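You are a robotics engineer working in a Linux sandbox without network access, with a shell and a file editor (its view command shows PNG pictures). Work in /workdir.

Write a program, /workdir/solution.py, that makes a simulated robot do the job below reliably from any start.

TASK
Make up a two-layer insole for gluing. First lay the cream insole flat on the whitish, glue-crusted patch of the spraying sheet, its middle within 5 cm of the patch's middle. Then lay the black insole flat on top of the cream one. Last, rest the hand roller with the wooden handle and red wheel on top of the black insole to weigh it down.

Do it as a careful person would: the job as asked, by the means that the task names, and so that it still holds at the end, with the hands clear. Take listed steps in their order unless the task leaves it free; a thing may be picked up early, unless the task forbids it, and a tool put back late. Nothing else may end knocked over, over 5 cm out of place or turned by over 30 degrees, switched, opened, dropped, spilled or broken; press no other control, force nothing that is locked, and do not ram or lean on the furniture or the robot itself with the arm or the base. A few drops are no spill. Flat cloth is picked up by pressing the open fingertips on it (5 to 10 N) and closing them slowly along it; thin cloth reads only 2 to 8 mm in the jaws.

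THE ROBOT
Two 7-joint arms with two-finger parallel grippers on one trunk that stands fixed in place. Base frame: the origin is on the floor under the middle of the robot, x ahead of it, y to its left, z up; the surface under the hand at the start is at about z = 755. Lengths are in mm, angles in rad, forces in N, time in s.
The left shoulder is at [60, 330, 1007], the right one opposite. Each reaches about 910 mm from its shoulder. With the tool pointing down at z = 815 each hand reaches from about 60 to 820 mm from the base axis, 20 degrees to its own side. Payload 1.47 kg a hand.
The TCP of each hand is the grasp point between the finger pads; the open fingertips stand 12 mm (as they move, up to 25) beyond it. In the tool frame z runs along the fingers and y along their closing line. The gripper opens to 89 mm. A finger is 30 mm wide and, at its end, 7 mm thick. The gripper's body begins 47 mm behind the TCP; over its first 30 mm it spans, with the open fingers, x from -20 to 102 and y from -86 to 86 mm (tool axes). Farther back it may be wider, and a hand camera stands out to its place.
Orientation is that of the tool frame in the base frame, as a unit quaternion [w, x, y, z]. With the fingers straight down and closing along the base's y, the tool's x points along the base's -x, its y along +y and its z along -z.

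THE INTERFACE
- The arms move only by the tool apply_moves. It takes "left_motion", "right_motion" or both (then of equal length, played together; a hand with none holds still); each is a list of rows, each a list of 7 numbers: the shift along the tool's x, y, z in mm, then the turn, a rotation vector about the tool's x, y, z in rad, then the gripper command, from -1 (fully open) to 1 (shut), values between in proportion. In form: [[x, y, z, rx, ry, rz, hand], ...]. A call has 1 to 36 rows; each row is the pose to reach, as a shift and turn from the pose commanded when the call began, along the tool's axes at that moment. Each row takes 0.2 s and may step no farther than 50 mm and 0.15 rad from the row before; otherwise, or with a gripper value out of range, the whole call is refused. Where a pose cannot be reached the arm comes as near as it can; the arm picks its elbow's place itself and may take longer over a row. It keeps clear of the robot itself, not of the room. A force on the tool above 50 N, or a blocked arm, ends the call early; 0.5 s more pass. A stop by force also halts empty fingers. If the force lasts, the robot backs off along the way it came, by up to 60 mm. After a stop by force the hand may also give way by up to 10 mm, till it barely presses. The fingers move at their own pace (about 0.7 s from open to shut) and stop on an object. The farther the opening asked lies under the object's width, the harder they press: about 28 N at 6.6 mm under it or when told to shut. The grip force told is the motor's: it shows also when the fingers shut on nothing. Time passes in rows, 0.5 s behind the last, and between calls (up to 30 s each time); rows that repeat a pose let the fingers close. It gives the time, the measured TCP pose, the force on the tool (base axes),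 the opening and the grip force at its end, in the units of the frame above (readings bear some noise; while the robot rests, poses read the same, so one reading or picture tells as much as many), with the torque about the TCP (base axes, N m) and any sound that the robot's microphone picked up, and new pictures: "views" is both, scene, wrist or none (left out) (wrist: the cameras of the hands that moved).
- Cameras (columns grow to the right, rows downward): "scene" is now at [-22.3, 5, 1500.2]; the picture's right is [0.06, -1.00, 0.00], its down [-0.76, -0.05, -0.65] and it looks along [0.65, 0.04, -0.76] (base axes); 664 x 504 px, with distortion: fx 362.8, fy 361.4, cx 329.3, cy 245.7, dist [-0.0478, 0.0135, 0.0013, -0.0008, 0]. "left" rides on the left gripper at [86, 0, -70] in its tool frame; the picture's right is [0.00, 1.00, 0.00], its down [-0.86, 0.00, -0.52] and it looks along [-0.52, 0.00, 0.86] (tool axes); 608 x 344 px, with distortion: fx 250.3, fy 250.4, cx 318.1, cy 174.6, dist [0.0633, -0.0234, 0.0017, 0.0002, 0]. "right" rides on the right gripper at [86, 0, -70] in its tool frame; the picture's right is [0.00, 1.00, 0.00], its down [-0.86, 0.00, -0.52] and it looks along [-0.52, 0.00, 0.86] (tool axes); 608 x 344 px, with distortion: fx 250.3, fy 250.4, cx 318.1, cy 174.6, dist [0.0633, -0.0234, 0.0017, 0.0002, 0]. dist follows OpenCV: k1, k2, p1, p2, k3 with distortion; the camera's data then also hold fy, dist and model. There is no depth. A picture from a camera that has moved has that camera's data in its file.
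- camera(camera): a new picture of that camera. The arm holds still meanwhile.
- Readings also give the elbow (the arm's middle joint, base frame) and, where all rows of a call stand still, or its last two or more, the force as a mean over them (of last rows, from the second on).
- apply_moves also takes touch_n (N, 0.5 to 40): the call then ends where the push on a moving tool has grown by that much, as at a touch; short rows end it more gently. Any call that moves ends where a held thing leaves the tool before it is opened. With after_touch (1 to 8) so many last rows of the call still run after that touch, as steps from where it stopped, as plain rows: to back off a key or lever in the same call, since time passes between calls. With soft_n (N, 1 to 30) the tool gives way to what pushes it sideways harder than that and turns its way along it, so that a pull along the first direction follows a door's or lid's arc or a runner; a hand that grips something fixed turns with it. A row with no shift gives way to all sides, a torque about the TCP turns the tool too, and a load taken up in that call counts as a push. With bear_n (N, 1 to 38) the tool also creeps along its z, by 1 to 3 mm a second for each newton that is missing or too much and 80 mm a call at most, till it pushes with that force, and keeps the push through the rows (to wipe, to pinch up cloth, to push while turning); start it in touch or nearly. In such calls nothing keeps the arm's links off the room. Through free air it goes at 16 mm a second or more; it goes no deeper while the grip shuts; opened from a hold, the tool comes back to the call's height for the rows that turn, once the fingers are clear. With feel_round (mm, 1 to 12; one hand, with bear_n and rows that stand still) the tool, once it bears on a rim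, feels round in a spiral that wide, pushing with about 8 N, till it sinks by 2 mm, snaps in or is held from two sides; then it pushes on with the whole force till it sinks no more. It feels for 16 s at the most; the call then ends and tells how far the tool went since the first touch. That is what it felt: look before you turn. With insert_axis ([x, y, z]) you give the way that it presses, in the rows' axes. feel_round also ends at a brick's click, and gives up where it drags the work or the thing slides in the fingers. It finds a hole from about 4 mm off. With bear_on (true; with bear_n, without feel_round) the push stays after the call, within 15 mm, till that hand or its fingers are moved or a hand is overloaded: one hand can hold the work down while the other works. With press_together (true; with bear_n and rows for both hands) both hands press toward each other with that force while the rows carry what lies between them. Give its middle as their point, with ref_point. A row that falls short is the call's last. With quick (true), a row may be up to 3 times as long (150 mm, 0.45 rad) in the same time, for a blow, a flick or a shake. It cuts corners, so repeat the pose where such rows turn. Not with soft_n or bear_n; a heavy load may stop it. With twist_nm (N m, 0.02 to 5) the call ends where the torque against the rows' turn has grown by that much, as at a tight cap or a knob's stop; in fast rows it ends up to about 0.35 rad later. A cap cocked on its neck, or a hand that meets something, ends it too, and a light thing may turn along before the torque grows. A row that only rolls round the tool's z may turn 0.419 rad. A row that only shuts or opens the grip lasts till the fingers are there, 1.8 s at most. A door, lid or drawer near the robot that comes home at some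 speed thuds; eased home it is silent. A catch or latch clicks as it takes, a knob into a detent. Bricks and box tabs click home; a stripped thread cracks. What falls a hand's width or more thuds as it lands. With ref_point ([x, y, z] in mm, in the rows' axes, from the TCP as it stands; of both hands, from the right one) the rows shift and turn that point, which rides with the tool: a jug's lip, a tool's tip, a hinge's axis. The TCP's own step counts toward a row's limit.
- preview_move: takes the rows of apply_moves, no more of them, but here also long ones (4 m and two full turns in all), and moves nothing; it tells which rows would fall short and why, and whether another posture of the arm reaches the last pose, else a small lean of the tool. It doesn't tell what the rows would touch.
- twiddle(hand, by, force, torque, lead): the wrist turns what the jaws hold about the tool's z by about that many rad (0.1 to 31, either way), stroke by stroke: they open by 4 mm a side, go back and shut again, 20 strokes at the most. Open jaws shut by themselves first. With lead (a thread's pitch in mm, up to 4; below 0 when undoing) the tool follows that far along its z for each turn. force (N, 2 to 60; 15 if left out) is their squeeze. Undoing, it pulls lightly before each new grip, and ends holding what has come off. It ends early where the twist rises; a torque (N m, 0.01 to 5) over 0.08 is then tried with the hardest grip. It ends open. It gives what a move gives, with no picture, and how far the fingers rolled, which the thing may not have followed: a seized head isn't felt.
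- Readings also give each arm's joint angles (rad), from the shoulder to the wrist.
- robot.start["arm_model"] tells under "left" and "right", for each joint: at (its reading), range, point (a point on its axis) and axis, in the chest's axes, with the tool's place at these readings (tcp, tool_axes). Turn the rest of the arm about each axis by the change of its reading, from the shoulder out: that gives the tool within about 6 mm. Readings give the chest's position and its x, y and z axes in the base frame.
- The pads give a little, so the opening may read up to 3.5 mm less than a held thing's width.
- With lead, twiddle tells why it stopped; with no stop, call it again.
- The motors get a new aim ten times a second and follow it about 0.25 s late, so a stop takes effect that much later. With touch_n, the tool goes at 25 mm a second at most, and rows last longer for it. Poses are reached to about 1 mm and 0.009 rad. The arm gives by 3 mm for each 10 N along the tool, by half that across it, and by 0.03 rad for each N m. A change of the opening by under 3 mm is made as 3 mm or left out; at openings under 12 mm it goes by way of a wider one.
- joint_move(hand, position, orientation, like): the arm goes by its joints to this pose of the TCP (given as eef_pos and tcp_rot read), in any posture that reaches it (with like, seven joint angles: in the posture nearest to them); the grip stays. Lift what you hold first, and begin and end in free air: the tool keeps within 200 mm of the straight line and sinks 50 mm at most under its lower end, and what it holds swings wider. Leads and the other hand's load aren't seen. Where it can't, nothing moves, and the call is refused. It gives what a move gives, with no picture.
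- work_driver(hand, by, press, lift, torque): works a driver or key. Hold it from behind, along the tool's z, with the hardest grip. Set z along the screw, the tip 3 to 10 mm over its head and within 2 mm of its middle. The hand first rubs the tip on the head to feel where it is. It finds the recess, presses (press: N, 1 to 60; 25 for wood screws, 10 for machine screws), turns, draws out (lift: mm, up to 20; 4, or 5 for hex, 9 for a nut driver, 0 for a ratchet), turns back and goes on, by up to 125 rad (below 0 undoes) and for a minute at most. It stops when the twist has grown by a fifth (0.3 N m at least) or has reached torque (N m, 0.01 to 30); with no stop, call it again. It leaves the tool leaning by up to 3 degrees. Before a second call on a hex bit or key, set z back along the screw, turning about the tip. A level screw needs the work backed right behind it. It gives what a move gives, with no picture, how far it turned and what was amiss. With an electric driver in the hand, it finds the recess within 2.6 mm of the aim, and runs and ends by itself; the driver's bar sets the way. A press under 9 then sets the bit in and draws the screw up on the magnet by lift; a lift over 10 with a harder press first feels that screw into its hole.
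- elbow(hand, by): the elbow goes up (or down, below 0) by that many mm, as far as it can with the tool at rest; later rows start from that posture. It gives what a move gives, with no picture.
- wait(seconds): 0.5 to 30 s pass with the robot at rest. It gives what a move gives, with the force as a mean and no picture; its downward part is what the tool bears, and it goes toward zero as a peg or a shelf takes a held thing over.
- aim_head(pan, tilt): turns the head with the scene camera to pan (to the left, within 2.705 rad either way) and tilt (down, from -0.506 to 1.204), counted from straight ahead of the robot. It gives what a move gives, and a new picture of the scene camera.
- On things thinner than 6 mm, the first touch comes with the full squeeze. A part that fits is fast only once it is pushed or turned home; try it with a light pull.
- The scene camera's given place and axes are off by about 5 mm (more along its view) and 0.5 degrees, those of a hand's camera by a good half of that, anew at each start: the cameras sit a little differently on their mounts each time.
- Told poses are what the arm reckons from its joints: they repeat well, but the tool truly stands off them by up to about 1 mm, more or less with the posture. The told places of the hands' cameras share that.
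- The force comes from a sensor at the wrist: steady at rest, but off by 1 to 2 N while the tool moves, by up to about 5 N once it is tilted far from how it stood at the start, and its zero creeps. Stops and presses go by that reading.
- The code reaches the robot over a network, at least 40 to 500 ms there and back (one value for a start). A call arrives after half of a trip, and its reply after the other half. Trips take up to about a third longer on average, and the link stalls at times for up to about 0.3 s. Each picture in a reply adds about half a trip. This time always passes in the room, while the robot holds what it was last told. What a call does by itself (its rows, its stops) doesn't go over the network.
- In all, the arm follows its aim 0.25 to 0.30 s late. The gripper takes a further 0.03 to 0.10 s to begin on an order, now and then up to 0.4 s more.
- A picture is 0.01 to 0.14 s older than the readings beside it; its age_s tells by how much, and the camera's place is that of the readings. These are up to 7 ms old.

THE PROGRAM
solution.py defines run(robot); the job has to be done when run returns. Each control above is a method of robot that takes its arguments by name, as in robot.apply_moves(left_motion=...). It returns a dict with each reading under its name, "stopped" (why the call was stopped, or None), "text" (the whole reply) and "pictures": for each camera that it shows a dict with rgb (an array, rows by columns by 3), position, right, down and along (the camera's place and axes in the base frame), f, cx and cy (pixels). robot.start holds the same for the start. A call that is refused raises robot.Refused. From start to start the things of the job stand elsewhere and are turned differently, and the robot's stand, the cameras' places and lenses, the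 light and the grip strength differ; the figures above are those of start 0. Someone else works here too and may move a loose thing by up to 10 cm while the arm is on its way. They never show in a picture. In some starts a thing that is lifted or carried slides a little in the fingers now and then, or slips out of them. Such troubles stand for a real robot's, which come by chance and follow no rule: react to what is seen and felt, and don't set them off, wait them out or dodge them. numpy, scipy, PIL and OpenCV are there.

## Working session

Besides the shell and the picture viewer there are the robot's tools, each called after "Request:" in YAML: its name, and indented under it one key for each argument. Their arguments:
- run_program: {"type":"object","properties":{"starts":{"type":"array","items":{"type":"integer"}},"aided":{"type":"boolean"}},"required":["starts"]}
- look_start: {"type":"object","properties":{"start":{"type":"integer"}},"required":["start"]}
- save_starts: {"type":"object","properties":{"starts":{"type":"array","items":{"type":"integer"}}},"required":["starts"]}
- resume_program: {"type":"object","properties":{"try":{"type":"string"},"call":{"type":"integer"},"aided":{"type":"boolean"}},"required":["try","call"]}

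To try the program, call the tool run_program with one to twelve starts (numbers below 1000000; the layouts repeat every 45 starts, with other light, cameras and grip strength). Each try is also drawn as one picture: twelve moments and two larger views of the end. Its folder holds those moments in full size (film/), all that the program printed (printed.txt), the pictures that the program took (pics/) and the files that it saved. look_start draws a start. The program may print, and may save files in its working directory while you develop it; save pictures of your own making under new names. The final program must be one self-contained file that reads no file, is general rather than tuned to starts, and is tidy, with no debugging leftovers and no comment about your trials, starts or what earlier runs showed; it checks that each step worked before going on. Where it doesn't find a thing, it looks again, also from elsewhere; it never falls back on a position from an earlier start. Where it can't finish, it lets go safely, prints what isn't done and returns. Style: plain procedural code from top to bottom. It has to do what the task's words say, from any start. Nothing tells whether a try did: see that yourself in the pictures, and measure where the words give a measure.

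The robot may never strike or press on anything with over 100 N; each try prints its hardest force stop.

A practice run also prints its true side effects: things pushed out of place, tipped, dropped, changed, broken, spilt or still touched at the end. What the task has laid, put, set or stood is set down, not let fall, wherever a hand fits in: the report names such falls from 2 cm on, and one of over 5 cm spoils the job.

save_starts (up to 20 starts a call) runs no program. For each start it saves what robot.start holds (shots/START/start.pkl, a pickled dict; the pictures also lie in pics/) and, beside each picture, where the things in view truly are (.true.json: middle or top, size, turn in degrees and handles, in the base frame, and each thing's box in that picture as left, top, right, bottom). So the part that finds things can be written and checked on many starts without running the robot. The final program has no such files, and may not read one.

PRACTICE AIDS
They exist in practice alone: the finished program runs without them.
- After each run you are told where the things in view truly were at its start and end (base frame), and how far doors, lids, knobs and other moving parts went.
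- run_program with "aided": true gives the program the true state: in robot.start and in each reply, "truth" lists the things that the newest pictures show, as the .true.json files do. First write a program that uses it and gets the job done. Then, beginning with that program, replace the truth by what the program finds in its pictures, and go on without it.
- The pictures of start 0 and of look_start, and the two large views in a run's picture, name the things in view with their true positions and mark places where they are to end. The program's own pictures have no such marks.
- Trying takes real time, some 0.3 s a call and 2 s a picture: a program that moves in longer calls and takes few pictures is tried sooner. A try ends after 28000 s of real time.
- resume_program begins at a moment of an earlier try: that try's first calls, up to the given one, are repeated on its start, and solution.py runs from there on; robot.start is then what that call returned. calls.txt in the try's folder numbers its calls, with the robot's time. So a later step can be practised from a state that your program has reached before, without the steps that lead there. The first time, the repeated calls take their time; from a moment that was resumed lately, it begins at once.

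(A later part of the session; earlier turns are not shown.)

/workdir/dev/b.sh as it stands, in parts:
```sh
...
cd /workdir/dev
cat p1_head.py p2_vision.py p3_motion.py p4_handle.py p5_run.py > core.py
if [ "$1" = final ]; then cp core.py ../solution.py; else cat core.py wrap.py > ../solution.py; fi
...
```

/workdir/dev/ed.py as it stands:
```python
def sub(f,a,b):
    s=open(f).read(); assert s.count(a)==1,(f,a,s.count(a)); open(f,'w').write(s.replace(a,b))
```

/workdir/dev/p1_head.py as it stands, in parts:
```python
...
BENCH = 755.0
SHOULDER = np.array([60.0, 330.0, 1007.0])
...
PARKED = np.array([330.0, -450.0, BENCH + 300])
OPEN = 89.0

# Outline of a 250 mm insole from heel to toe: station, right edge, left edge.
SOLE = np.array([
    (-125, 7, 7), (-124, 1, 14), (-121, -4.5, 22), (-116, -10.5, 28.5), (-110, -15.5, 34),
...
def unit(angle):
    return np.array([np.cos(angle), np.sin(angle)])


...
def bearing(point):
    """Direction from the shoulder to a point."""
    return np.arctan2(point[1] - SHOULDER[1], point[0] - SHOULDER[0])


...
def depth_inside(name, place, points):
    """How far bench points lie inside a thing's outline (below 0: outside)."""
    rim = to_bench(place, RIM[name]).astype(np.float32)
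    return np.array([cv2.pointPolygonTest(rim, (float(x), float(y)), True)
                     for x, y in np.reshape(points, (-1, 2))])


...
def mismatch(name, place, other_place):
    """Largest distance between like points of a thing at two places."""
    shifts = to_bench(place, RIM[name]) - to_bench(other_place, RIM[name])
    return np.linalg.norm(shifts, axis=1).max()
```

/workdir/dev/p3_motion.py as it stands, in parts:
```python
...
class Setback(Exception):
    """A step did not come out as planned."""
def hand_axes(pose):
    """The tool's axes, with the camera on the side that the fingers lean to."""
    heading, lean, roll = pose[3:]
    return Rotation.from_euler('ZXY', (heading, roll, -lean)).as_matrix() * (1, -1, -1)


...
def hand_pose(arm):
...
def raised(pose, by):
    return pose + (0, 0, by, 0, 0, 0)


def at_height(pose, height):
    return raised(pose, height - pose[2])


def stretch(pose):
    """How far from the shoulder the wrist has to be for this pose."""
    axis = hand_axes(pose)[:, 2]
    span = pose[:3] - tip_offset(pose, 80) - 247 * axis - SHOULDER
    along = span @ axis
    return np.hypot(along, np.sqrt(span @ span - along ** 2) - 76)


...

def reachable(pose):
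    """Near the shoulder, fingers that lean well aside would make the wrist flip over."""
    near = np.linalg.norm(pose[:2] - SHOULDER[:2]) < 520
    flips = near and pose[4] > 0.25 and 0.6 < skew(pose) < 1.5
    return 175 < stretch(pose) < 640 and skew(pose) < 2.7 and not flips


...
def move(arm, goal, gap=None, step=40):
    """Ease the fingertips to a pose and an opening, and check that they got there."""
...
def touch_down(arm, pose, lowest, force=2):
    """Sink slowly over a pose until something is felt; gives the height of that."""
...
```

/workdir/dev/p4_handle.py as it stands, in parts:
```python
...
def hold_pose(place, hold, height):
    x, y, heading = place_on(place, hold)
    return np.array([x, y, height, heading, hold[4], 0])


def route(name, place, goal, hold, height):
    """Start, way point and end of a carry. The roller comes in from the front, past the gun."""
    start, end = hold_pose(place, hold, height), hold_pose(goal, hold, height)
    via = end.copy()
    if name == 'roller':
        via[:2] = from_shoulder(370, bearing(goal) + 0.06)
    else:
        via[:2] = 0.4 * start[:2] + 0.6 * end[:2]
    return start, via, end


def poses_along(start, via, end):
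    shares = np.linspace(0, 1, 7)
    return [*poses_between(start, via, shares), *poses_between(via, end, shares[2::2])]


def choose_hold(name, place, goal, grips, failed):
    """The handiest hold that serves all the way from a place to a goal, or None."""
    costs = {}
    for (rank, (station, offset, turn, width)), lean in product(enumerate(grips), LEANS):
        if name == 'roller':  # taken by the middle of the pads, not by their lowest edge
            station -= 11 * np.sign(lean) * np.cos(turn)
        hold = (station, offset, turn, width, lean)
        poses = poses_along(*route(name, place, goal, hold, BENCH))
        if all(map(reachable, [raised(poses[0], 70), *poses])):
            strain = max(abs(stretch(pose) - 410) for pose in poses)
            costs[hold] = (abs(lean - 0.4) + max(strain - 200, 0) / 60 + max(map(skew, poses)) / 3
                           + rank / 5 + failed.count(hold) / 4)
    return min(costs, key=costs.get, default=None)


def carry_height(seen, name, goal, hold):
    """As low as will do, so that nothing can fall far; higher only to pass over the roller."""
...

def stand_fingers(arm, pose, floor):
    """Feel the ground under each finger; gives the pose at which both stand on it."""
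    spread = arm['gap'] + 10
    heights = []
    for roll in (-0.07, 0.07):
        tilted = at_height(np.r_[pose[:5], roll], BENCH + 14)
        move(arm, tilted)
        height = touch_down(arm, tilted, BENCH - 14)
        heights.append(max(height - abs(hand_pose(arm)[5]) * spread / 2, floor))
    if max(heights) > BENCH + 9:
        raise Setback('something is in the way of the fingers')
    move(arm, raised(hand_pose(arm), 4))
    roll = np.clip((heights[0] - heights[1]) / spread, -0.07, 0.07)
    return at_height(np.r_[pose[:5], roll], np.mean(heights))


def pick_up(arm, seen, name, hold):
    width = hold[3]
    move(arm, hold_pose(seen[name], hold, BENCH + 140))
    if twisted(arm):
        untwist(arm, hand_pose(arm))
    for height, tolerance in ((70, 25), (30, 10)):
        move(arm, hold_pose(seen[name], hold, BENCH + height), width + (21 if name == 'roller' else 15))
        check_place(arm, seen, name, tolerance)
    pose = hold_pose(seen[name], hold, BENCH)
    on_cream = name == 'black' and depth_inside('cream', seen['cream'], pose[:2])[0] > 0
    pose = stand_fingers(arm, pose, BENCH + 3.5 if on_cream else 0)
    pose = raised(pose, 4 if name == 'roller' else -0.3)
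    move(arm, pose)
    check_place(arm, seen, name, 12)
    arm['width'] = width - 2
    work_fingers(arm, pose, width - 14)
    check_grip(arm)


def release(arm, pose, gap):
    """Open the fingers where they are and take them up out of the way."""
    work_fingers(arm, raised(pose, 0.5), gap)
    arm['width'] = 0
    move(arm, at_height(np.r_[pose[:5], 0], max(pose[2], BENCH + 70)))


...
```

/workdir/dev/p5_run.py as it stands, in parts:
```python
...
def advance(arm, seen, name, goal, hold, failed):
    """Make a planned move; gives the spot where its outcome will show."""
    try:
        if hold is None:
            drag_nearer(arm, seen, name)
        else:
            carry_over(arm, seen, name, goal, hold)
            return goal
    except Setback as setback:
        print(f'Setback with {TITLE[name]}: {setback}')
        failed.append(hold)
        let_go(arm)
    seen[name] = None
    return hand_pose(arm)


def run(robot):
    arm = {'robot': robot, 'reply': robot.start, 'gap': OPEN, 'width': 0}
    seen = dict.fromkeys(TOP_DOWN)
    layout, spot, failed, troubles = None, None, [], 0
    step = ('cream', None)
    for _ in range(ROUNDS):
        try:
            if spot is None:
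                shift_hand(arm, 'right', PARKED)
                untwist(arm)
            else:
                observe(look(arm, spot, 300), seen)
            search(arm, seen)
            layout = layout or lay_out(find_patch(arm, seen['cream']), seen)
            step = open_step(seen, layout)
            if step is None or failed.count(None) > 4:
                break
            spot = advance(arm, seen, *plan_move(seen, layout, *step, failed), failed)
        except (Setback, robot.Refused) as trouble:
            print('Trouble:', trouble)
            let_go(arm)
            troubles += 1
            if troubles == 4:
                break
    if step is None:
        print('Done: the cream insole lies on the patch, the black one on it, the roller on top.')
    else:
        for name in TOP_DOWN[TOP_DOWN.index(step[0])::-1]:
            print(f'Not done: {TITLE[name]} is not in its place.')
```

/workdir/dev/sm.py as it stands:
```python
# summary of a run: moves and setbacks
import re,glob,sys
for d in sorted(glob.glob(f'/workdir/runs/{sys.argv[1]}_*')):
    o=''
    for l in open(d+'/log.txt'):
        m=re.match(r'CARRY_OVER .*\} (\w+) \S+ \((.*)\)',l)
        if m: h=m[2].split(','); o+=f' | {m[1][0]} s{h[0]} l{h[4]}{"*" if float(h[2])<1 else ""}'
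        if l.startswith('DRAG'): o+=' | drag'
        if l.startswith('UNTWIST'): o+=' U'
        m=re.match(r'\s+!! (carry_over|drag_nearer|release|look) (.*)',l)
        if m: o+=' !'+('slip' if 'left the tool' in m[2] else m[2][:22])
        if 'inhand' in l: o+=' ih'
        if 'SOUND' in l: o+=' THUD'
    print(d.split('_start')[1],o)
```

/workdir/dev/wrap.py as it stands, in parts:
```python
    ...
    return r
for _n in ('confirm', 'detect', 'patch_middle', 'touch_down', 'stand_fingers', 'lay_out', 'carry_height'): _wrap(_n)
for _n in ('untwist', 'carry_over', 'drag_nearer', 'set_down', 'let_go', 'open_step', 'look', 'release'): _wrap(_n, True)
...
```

```bash
cd /workdir/dev; cat plan.py mc.py; cp -r /workdir/dev /workdir/dev_bak2
```

```text
from h import truth
from core import *
import sys
GUN=np.array([(-105,-35),(-200,-22),(-235,-25),(-268,-68),(-268,-100),(-225,-240),(-180,-240),(-120,-110)],np.float32)
def gun_clear(name,place,goal,hold,patch):
    g=GUN+np.float32(patch[:2]); a,v,e=route(name,place,goal,hold,BENCH); sh=np.linspace(0,1,25); m=999
    for pose in [*poses_between(a,v,sh),*poses_between(v,e,sh)]:
        turn=pose[3]-hold[2]; pl=np.r_[pose[:2]-to_bench(np.array([0,0,turn]),hold[:2]),turn]
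        pts=np.vstack([to_bench(pl,rim_samples(name,40)[0]),to_bench(pose[[0,1,3]],[(x,y*(hold[3]/2+22)) for x in(-10,30) for y in(-1,1)])])
        m=min(m,min(-cv2.pointPolygonTest(g,(float(x),float(y)),True) for x,y in pts))
    return m
def void_clear(name,place,goal,hold,patch):
    a,v,e=route(name,place,goal,hold,BENCH); sh=np.linspace(0,1,25); m=[]
    for pose in [*poses_between(a,v,sh),*poses_between(v,e,sh)]:
        turn=pose[3]-hold[2]; pl=np.r_[pose[:2]-to_bench(np.array([0,0,turn]),hold[:2]),turn]
        c=to_bench(pl,(25 if name=='roller' else 0,0))-patch[:2]+(785,85)
        m.append(max(c[0]-480,327-c[1]))
    return min(m),m[0]
def sim(T,verbose=True):
    seen={n:T[n].copy() for n in TOP_DOWN}
    layout=lay_out(T['patch'][:2]+(10,-8),seen); o=''; worst=999
    for k in range(12):
        step=open_step(seen,layout)
        if step is None: break
        name,goal,hold=plan_move(seen,layout,*step,[])
        if hold is None:
            o+=f'| DRAG {name[0]} '
            if name=='roller': o+='FAIL'; break
            seen[name]=seen[name]-np.r_[55*unit(bearing(seen[name])),0]
        else:
            st=[stretch(p) for p in poses_along(*route(name,seen[name],goal,hold,BENCH))]
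            g=gun_clear(name,seen[name],goal,hold,T['patch']); worst=min(worst,g)
            o+=f'| {name[0]}{"" if goal is step[1] else "(st)"}{"*" if hold[2]<1 else ""} l{hold[4]} {min(st):.0f}-{max(st):.0f}{" HI" if carry_height(seen,name,goal,hold)>BENCH+30 else ""}{" GUN%.0f"%g if g<22 else ""} '
            v=void_clear(name,seen[name],goal,hold,T['patch'])
            if v[0]<40 and v[0]<v[1]-5: o+='VOID%.0f(%.0f) '%v
            seen[name]=goal
    else: o+='FAIL'
    return o,worst
if __name__=='__main__':
    for s in range(35): print(s,sim(truth(s))[0])
from plan import *
import re
rng=np.random.default_rng(1); bad=0;N=0
for s in range(35):
  for k in range(12):
    T=truth(s); n=TOP_DOWN[k%3]
    d=rng.uniform(30,100)*unit(rng.uniform(0,6.28)); T[n]=T[n]+np.r_[d,rng.uniform(-0.9,0.9)]
    c=T[n][:2]-T['patch'][:2]+(785,85)
    if (c[0]<520 and c[1]>290) or c[0]<250: continue
    if max(cv2.pointPolygonTest(GUN+np.float32(T['patch'][:2]),(float(x),float(y)),True) for x,y in to_bench(T[n],RIM[n]))>-5: continue
    N+=1; o,w=sim(T)
    if 'FAIL' in o or w<8 or 'VOID' in o: bad+=1; print(s,n,T[n].round(1),o)
print(bad,N)
```

```bash
cd /workdir/dev; python sm.py 013; python sm.py 012
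```

```text
0  U | b s-43.0 l0.35 ih | c s-40.0 l0.50 ih | b s-43.0 l0.50 !slip | b s-43.0 l0.62 ih | r s72.0 l0.20 !slip | r s72.0 l0.20
54  U | b s-43.0 l0.74 ih | c s-40.0 l0.85 ih | b s-43.0 l0.85 !slip | b s-43.0 l0.74 ih | r s72.0 l0.20 !slip | r s72.0 l0.35
58  U | c s-40.0 l0.85 ih | b s-43.0 l0.00 ih | b s-43.0 l0.85 ih | r s72.0 l0.20 !it is not where it was | r s61.0 l0.00 | r s72.0 l0.35 !the hand fell short of !the hand fell short of U | r s72.0 l0.35 !slip | r s72.0 l0.50
60  U | c s-40.0 l0.50 ih | b s-43.0 l0.50 ih | r s61.0 l0.00
61  U | c s-40.0 l0.50 ih | drag | b s-43.0 l0.50 !nothing was felt under | b s-43.0 l0.50 !nothing was felt under | b s-43.0 l0.50 !nothing was felt under | b s-43.0 l0.50 !nothing was felt under | b s-43.0 l0.50 !nothing was felt under | b s-43.0 l0.50 !nothing was felt under | b s-43.0 l0.50 !nothing was felt under | b s-43.0 l0.50 !nothing was felt under | b s-43.0 l0.50 !nothing was felt under | b s-43.0 l0.50 !nothing was felt under | b s-43.0 l0.50 !nothing was felt under | b s-43.0 l0.50 !nothing was felt under | b s-43.0 l0.50 !nothing was felt under | b s-43.0 l0.50 !nothing was felt under | b s-43.0 l0.50 !nothing was felt under | b s-43.0 l0.50 !nothing was felt under | b s-43.0 l0.50 !nothing was felt under | b s-43.0 l0.50 !nothing was felt under | b s-43.0 l0.50 !nothing was felt under | b s-43.0 l0.50 !nothing was felt under | b s-43.0 l0.50 !nothing was felt under | b s-43.0 l0.50 !nothing was felt under | b s-43.0 l0.50 !nothing was felt under | b s-43.0 l0.50 !nothing was felt under | b s-43.0 l0.50 !nothing was felt under | b s-43.0 l0.50 !nothing was felt under | b s-43.0 l0.35 !nothing was felt under | b s-43.0 l0.50 !nothing was felt under
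65  U | c s-40.0 l0.50 ih | b s-43.0 l0.50 !slip | b s-43.0 l0.62 ih | r s10.0 l-0.20 | r s72.0 l0.35 !the fingers hold nothi U | r s72.0 l0.20
67  U | c s-40.0 l0.50 ih | b s-43.0 l0.50 ih | r s50.0 l-0.20 | r s72.0 l0.35
69  U | c s-40.0 l0.50 ih | drag | b s-43.0 l0.50 ih | r s61.0 l0.00
72  U | c s-40.0 l0.50 ih | b s-43.0 l0.50 ih | r s50.0 l-0.20 | r s72.0 l0.35
79  U | c s-40.0 l0.50 ih | b s-43.0 l0.50 ih | r s61.0 l0.00
46  U | c s-40.0 l0.62 ih | b s-43.0 l0.00 ih | b s-43.0 l0.62 ih | r s19.0 l0.00* | r s73.0 l0.20
48  U | c s-40.0 l0.62 ih | b s-43.0 l0.00* ih | b s-43.0 l0.62 ih | r s19.0 l0.20* | r s73.0 l0.20 U
53  U | c s-40.0 l0.85 ih | b s-43.0 l0.74* ih | b s-43.0 l0.74 ih | r s73.0 l0.20 U
54  U | b s-43.0 l0.74 ih | c s-40.0 l0.85 !slip | b s-43.0 l0.85 !the hand fell short of !the hand fell short of U | b s-43.0 l0.85 ih | r s73.0 l0.20 | r s73.0 l0.35
65  U | c s-40.0 l0.50 ih | b s-43.0 l0.50 ih | r s19.0 l0.50* !slip | r s19.0 l0.62* | r s73.0 l0.20
66  U | c s-40.0 l0.50 ih | b s-43.0 l0.00 ih | b s-43.0 l0.50 ih | r s73.0 l0.20
67  U | c s-40.0 l0.50 ih | b s-43.0 l0.50 ih | r s73.0 l-0.20 !the fingers hold nothi | r s31.0 l-0.20 !slip | r s31.0 l-0.20 !something is in the wa | r s31.0 l-0.20 !something is in the wa THUD U
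7  U | c s-40.0 l0.50 ih | b s-43.0 l0.50 ih | r s73.0 l0.20 U
71  U | c s-40.0 l0.85 ih | drag | drag | b s-43.0 l0.85 ih | r s73.0 l0.20 U
72  U | c s-40.0 l0.50 ih | b s-43.0 l0.50 ih | r s31.0 l-0.20 !something is in the wa | r s31.0 l-0.20 !the fingers hold nothi | r s31.0 l0.00 | r s73.0 l0.20
```

```bash
cd /workdir/dev; cat > e1.py <<'EOF'
from ed import sub
sub('p3_motion.py','''def reachable(pose):''','''def wrist_bend(pose):
    """About how far the wrist is from being straight, where a small roll swings the arm."""
    distance = np.linalg.norm(pose[:2] - SHOULDER[:2])
    lean = np.interp(distance, (420, 600, 840), (0.35, 0.5, 0.85))
    forearm = np.r_[np.sin(lean) * unit(bearing(pose)), -np.cos(lean)]
    return np.linalg.norm(hand_axes(pose)[:, 2] - forearm)


def reachable(pose):''')
sub('p3_motion.py','''def stretch(pose):''','''def rolled(pose, roll):
    return np.r_[pose[:5], roll]


def stretch(pose):''')
sub('p4_handle.py','''        poses = poses_along(*route(name, place, goal, hold, BENCH))
        if all(map(reachable, [raised(poses[0], 70), *poses])):
            strain = max(abs(stretch(pose) - 410) for pose in poses)
            costs[hold] = (abs(lean - 0.4) + max(strain - 200, 0) / 60 + max(map(skew, poses)) / 3
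                           + rank / 5 + failed.count(hold) / 4)
''','''        poses = poses_along(*route(name, place, goal, hold, BENCH))
        approach = [raised(poses[0], HOVER), rolled(poses[0], ROLL), rolled(poses[0], -ROLL)]
        failures = sum(hold == other and mismatch(name, place, spot) < 15 for other, spot in failed)
        if failures < 2 and all(map(reachable, approach + poses)):
            strain = max(abs(stretch(pose) - 410) for pose in poses)
            costs[hold] = (abs(lean - (0.2 if name == 'roller' else 0.4)) + rank / 5 + failures / 4
                           + max(strain - 200, 0) / 60 + max(map(skew, poses)) / 3
                           + 4 * max(0.15 - wrist_bend(poses[0]), 0))
''')
sub('p4_handle.py','''def stand_fingers(arm, pose, floor):
    """Feel the ground under each finger; gives the pose at which both stand on it."""
    spread = arm['gap'] + 10
    heights = []
    for roll in (-0.07, 0.07):
        tilted = at_height(np.r_[pose[:5], roll], BENCH + 14)
        move(arm, tilted)
        height = touch_down(arm, tilted, BENCH - 14)
        heights.append(max(height - abs(hand_pose(arm)[5]) * spread / 2, floor))
    if max(heights) > BENCH + 9:
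        raise Setback('something is in the way of the fingers')
    move(arm, raised(hand_pose(arm), 4))
    roll = np.clip((heights[0] - heights[1]) / spread, -0.07, 0.07)
    return at_height(np.r_[pose[:5], roll], np.mean(heights))
''','''def feel_ground(arm, pose):
    """The height of the ground under the lower of the open fingers."""
    move(arm, at_height(pose, BENCH + 14))
    height = touch_down(arm, pose, BENCH - 14)
    height -= abs(hand_pose(arm)[5]) * (arm['gap'] + 10) / 2
    if height > BENCH + 9:
        raise Setback('something is in the way of the fingers')
    return height


def stand_fingers(arm, pose, floor):
    """Feel the ground under each finger; gives the pose at which both stand on it."""
    heights = [max(feel_ground(arm, rolled(pose, roll)), floor) for roll in (-ROLL, ROLL)]
    move(arm, raised(hand_pose(arm), 4))
    roll = np.clip((heights[0] - heights[1]) / (arm['gap'] + 10), -ROLL, ROLL)
    return at_height(rolled(pose, roll), np.mean(heights) - 0.3)
''')
sub('p4_handle.py','''    move(arm, hold_pose(seen[name], hold, BENCH + 140))
''','''    opening = width + (21 if name == 'roller' else 15)
    move(arm, hold_pose(seen[name], hold, BENCH + HOVER))
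''')
sub('p4_handle.py','''BENCH + height), width + (21 if name == 'roller' else 15))''','''BENCH + height), opening)''')
sub('p4_handle.py','''    on_cream = name == 'black' and depth_inside('cream', seen['cream'], pose[:2])[0] > 0
    pose = stand_fingers(arm, pose, BENCH + 3.5 if on_cream else 0)
    pose = raised(pose, 4 if name == 'roller' else -0.3)
''','''    if name == 'roller':
        pose[2] = feel_ground(arm, pose) + 3
    else:
        on_cream = name == 'black' and depth_inside('cream', seen['cream'], pose[:2])[0] > 0
        pose = stand_fingers(arm, pose, BENCH + 3.5 if on_cream else 0)
''')
sub('p4_handle.py','''at_height(np.r_[pose[:5], 0], max''','''at_height(rolled(pose, 0), max''')
sub('p1_head.py','''OPEN = 89.0
''','''OPEN = 89.0
HOVER = 120.0
ROLL = 0.07
''')
sub('p5_run.py','''        failed.append(hold)''','''        failed.append((hold, seen[name]))''')
sub('p5_run.py','''failed.count(None) > 4''','''sum(hold is None for hold, _ in failed) > 4''')
sub('wrap.py',"'stand_fingers',","'stand_fingers', 'feel_ground',")
EOF
python plan.py > plan_old.txt; python e1.py; ./b.sh; python plan.py > plan_new.txt; paste -d'\n' plan_old.txt plan_new.txt | uniq | cut -c1-200
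```

```text
0 | b(st) l0.35 515-602 | c l0.5 502-614 | b l0.62 477-597 | r l0.2 215-582 
0 | b(st) l0.35 515-602 | c l0.5 502-614 | b l0.5 496-617 | r l0.2 215-582 
1 | c l0.5 502-614 | b(st) l0.2 557-621 | b l0.62 474-597 | r(st)* l0 232-324 | r l0.35 223-547 
1 | c l0.5 502-614 | b(st) l0.2 557-621 | b l0.5 493-617 | r(st)* l0 232-324 | r l0.2 253-582 
2 | c l0.5 502-614 | b(st)* l0.2 589-635 | b l0.62 490-597 | r l0.2 258-582 
3 | c l0.62 488-612 | b(st)* l0 448-591 | b l0.62 485-615 | r(st)* l0.2 319-368 | r l0.35 223-565 
3 | c l0.85 464-585 | b(st)* l0 448-591 | b l0.62 485-615 | r(st)* l0.2 319-368 | r l0.2 253-599 
4 | c l0.62 488-612 | b l0.62 519-615 | r l0.2 258-599 
4 | c l0.85 464-585 | b l0.62 519-615 | r l0.2 258-599 
5 | c l0.5 502-614 | b l0.62 451-597 | r(st)* l0 229-324 | r l0.35 223-547 
5 | c l0.5 502-614 | b l0.62 451-597 | r(st)* l0 229-324 | r l0.2 253-582 
6 | c l0.5 500-600 | b l0.62 575-616 | r l0.2 258-567 GUN20 
7 | c l0.5 500-600 | b l0.5 459-603 | r l0.2 247-567 GUN20 
8 | c l0.74 515-611 | b(st)* l0.74 524-634 | b l0.74 504-614 | r l0.2 242-615 GUN18 
8 | c l0.85 505-601 | DRAG b | b(st)* l0.35 588-623 | b l0.74 504-614 | r l0.2 242-615 GUN18 
9 | b(st) l0.74 463-608 | c l0.85 512-625 | b l0.85 454-628 | r l0.2 258-640 
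10 | c l0.62 488-612 | b(st)* l0 591-599 | b l0.62 489-615 | r l0.2 258-599 
10 | c l0.85 464-585 | b(st)* l0 591-599 | b l0.62 489-615 | r l0.2 258-599 
11 | c l0.5 502-614 | b l0.62 554-597 | r l0.2 257-582 
12 | c l0.5 502-614 | DRAG b | DRAG b | b l0.5 538-634 | r l0.2 228-582 
12 | c l0.5 502-614 | DRAG b | DRAG b | DRAG b | b l0.62 487-597 | r l0.2 228-582 
13 | c l0.85 512-625 | b(st) l0 597-615 | b l0.85 454-628 | r l0.2 258-640 
14 | c l0.5 502-614 | b(st)* l0.2 587-637 | b l0.62 490-597 | r l0.2 236-582 
15 | c l0.5 502-614 | b(st)* l0 488-591 | b l0.62 490-597 | r l0 192-629 
16 | c l0.5 502-614 | DRAG b | DRAG b | b l0.62 501-600 | r l0.2 258-582 
17 | c l0.85 512-625 | b(st) l0.2 562-620 | b l0.85 454-628 | r l0.35 225-605 
18 | c l0.62 488-612 | b l0.62 540-628 | r l0.2 244-599 
18 | c l0.85 464-585 | b l0.74 525-622 | r l0.2 244-599 
19 | c l0.62 488-612 | b l0.62 549-615 | r l0.2 230-599 
19 | c l0.85 464-585 | b l0.62 549-615 | r l0.2 230-599 
20 | c l0.5 500-600 | b l0.5 469-603 | r(st)* l0.5 211-443 | r l0.35 223-532 GUN20 
20 | c l0.5 500-600 | b l0.5 469-603 | r(st)* l0.5 211-443 | r l0.2 253-567 GUN20 
21 | c l0.5 500-600 | b(st) l0 597-615 | b l0.5 495-603 | r l0.2 257-567 GUN20 
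22 | c l0.5 502-614 | b l0.62 498-597 | r l0 175-629 
22 | c l0.5 502-614 | b l0.62 498-597 | r(st) l-0.2 213-334 | r l0.2 236-582 
23 | c l0.5 451-614 | b l0.62 553-597 | r l0.2 258-582 
23 | c l0.74 418-578 | b l0.62 553-597 | r l0.2 258-582 
24 | c l0.5 502-614 | DRAG b | b l0.62 536-602 | r l0 202-629 
25 | c l0.5 500-600 | b l0.5 483-603 | r(st)* l0.2 220-368 | r l0.35 223-532 GUN20 
25 | c l0.5 500-600 | b l0.5 483-603 | r(st)* l0.2 220-368 | r l0.2 253-567 GUN20 
26 | c l0.85 506-614 | DRAG b | DRAG b | b l0.85 563-639 | r l0.2 242-629 
26 | c l0.85 506-614 | DRAG b | DRAG b | DRAG b | b l0.85 536-617 | r l0.2 242-629 
27 | c l0.5 502-614 | b l0.62 481-597 | r(st) l-0.2 195-334 | r l0.35 202-547 
27 | c l0.5 502-614 | b l0.62 481-597 | r(st) l-0.2 195-334 | r l0.2 236-582 
28 | c l0.5 502-614 | b(st) l0 597-621 | b l0.62 477-597 | r l0.2 256-582 
28 | c l0.5 502-614 | b(st) l0 597-621 | b l0.5 496-617 | r l0.2 256-582 
29 | c l0.85 506-614 | DRAG b | b l0.85 514-617 | r l0.2 258-629 
30 | c l0.74 515-611 | b(st) l0.2 542-588 | b l0.74 463-614 | r l0.2 258-615 GUN18 
30 | c l0.85 505-601 | b(st) l0.2 542-588 | b l0.74 463-614 | r l0.2 258-615 GUN18 
31 | c l0.85 506-614 | DRAG b | b l0.85 547-617 | r l0.2 258-629 
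32 | c l0.62 488-612 | b(st)* l0.2 587-636 | b l0.62 491-615 | r l0.2 255-599 
32 | c l0.85 464-585 | b(st)* l0.2 587-636 | b l0.62 491-615 | r l0.2 255-599 
33 | c l0.85 506-614 | b l0.85 611-639 | r l0.2 251-629 
33 | c l0.85 506-614 | DRAG b | b l0.85 581-617 | r l0.2 251-629 
34 | c l0.5 502-614 | b l0.62 506-597 | r l0.2 183-582 
34 | c l0.5 502-614 | b l0.5 526-617 | r l0.2 183-582 
```

```bash
cd /workdir/dev; time python mc.py | tail -8
```

```text
0 397
real	0m26.591s
user	0m26.662s
sys	0m0.068s
```

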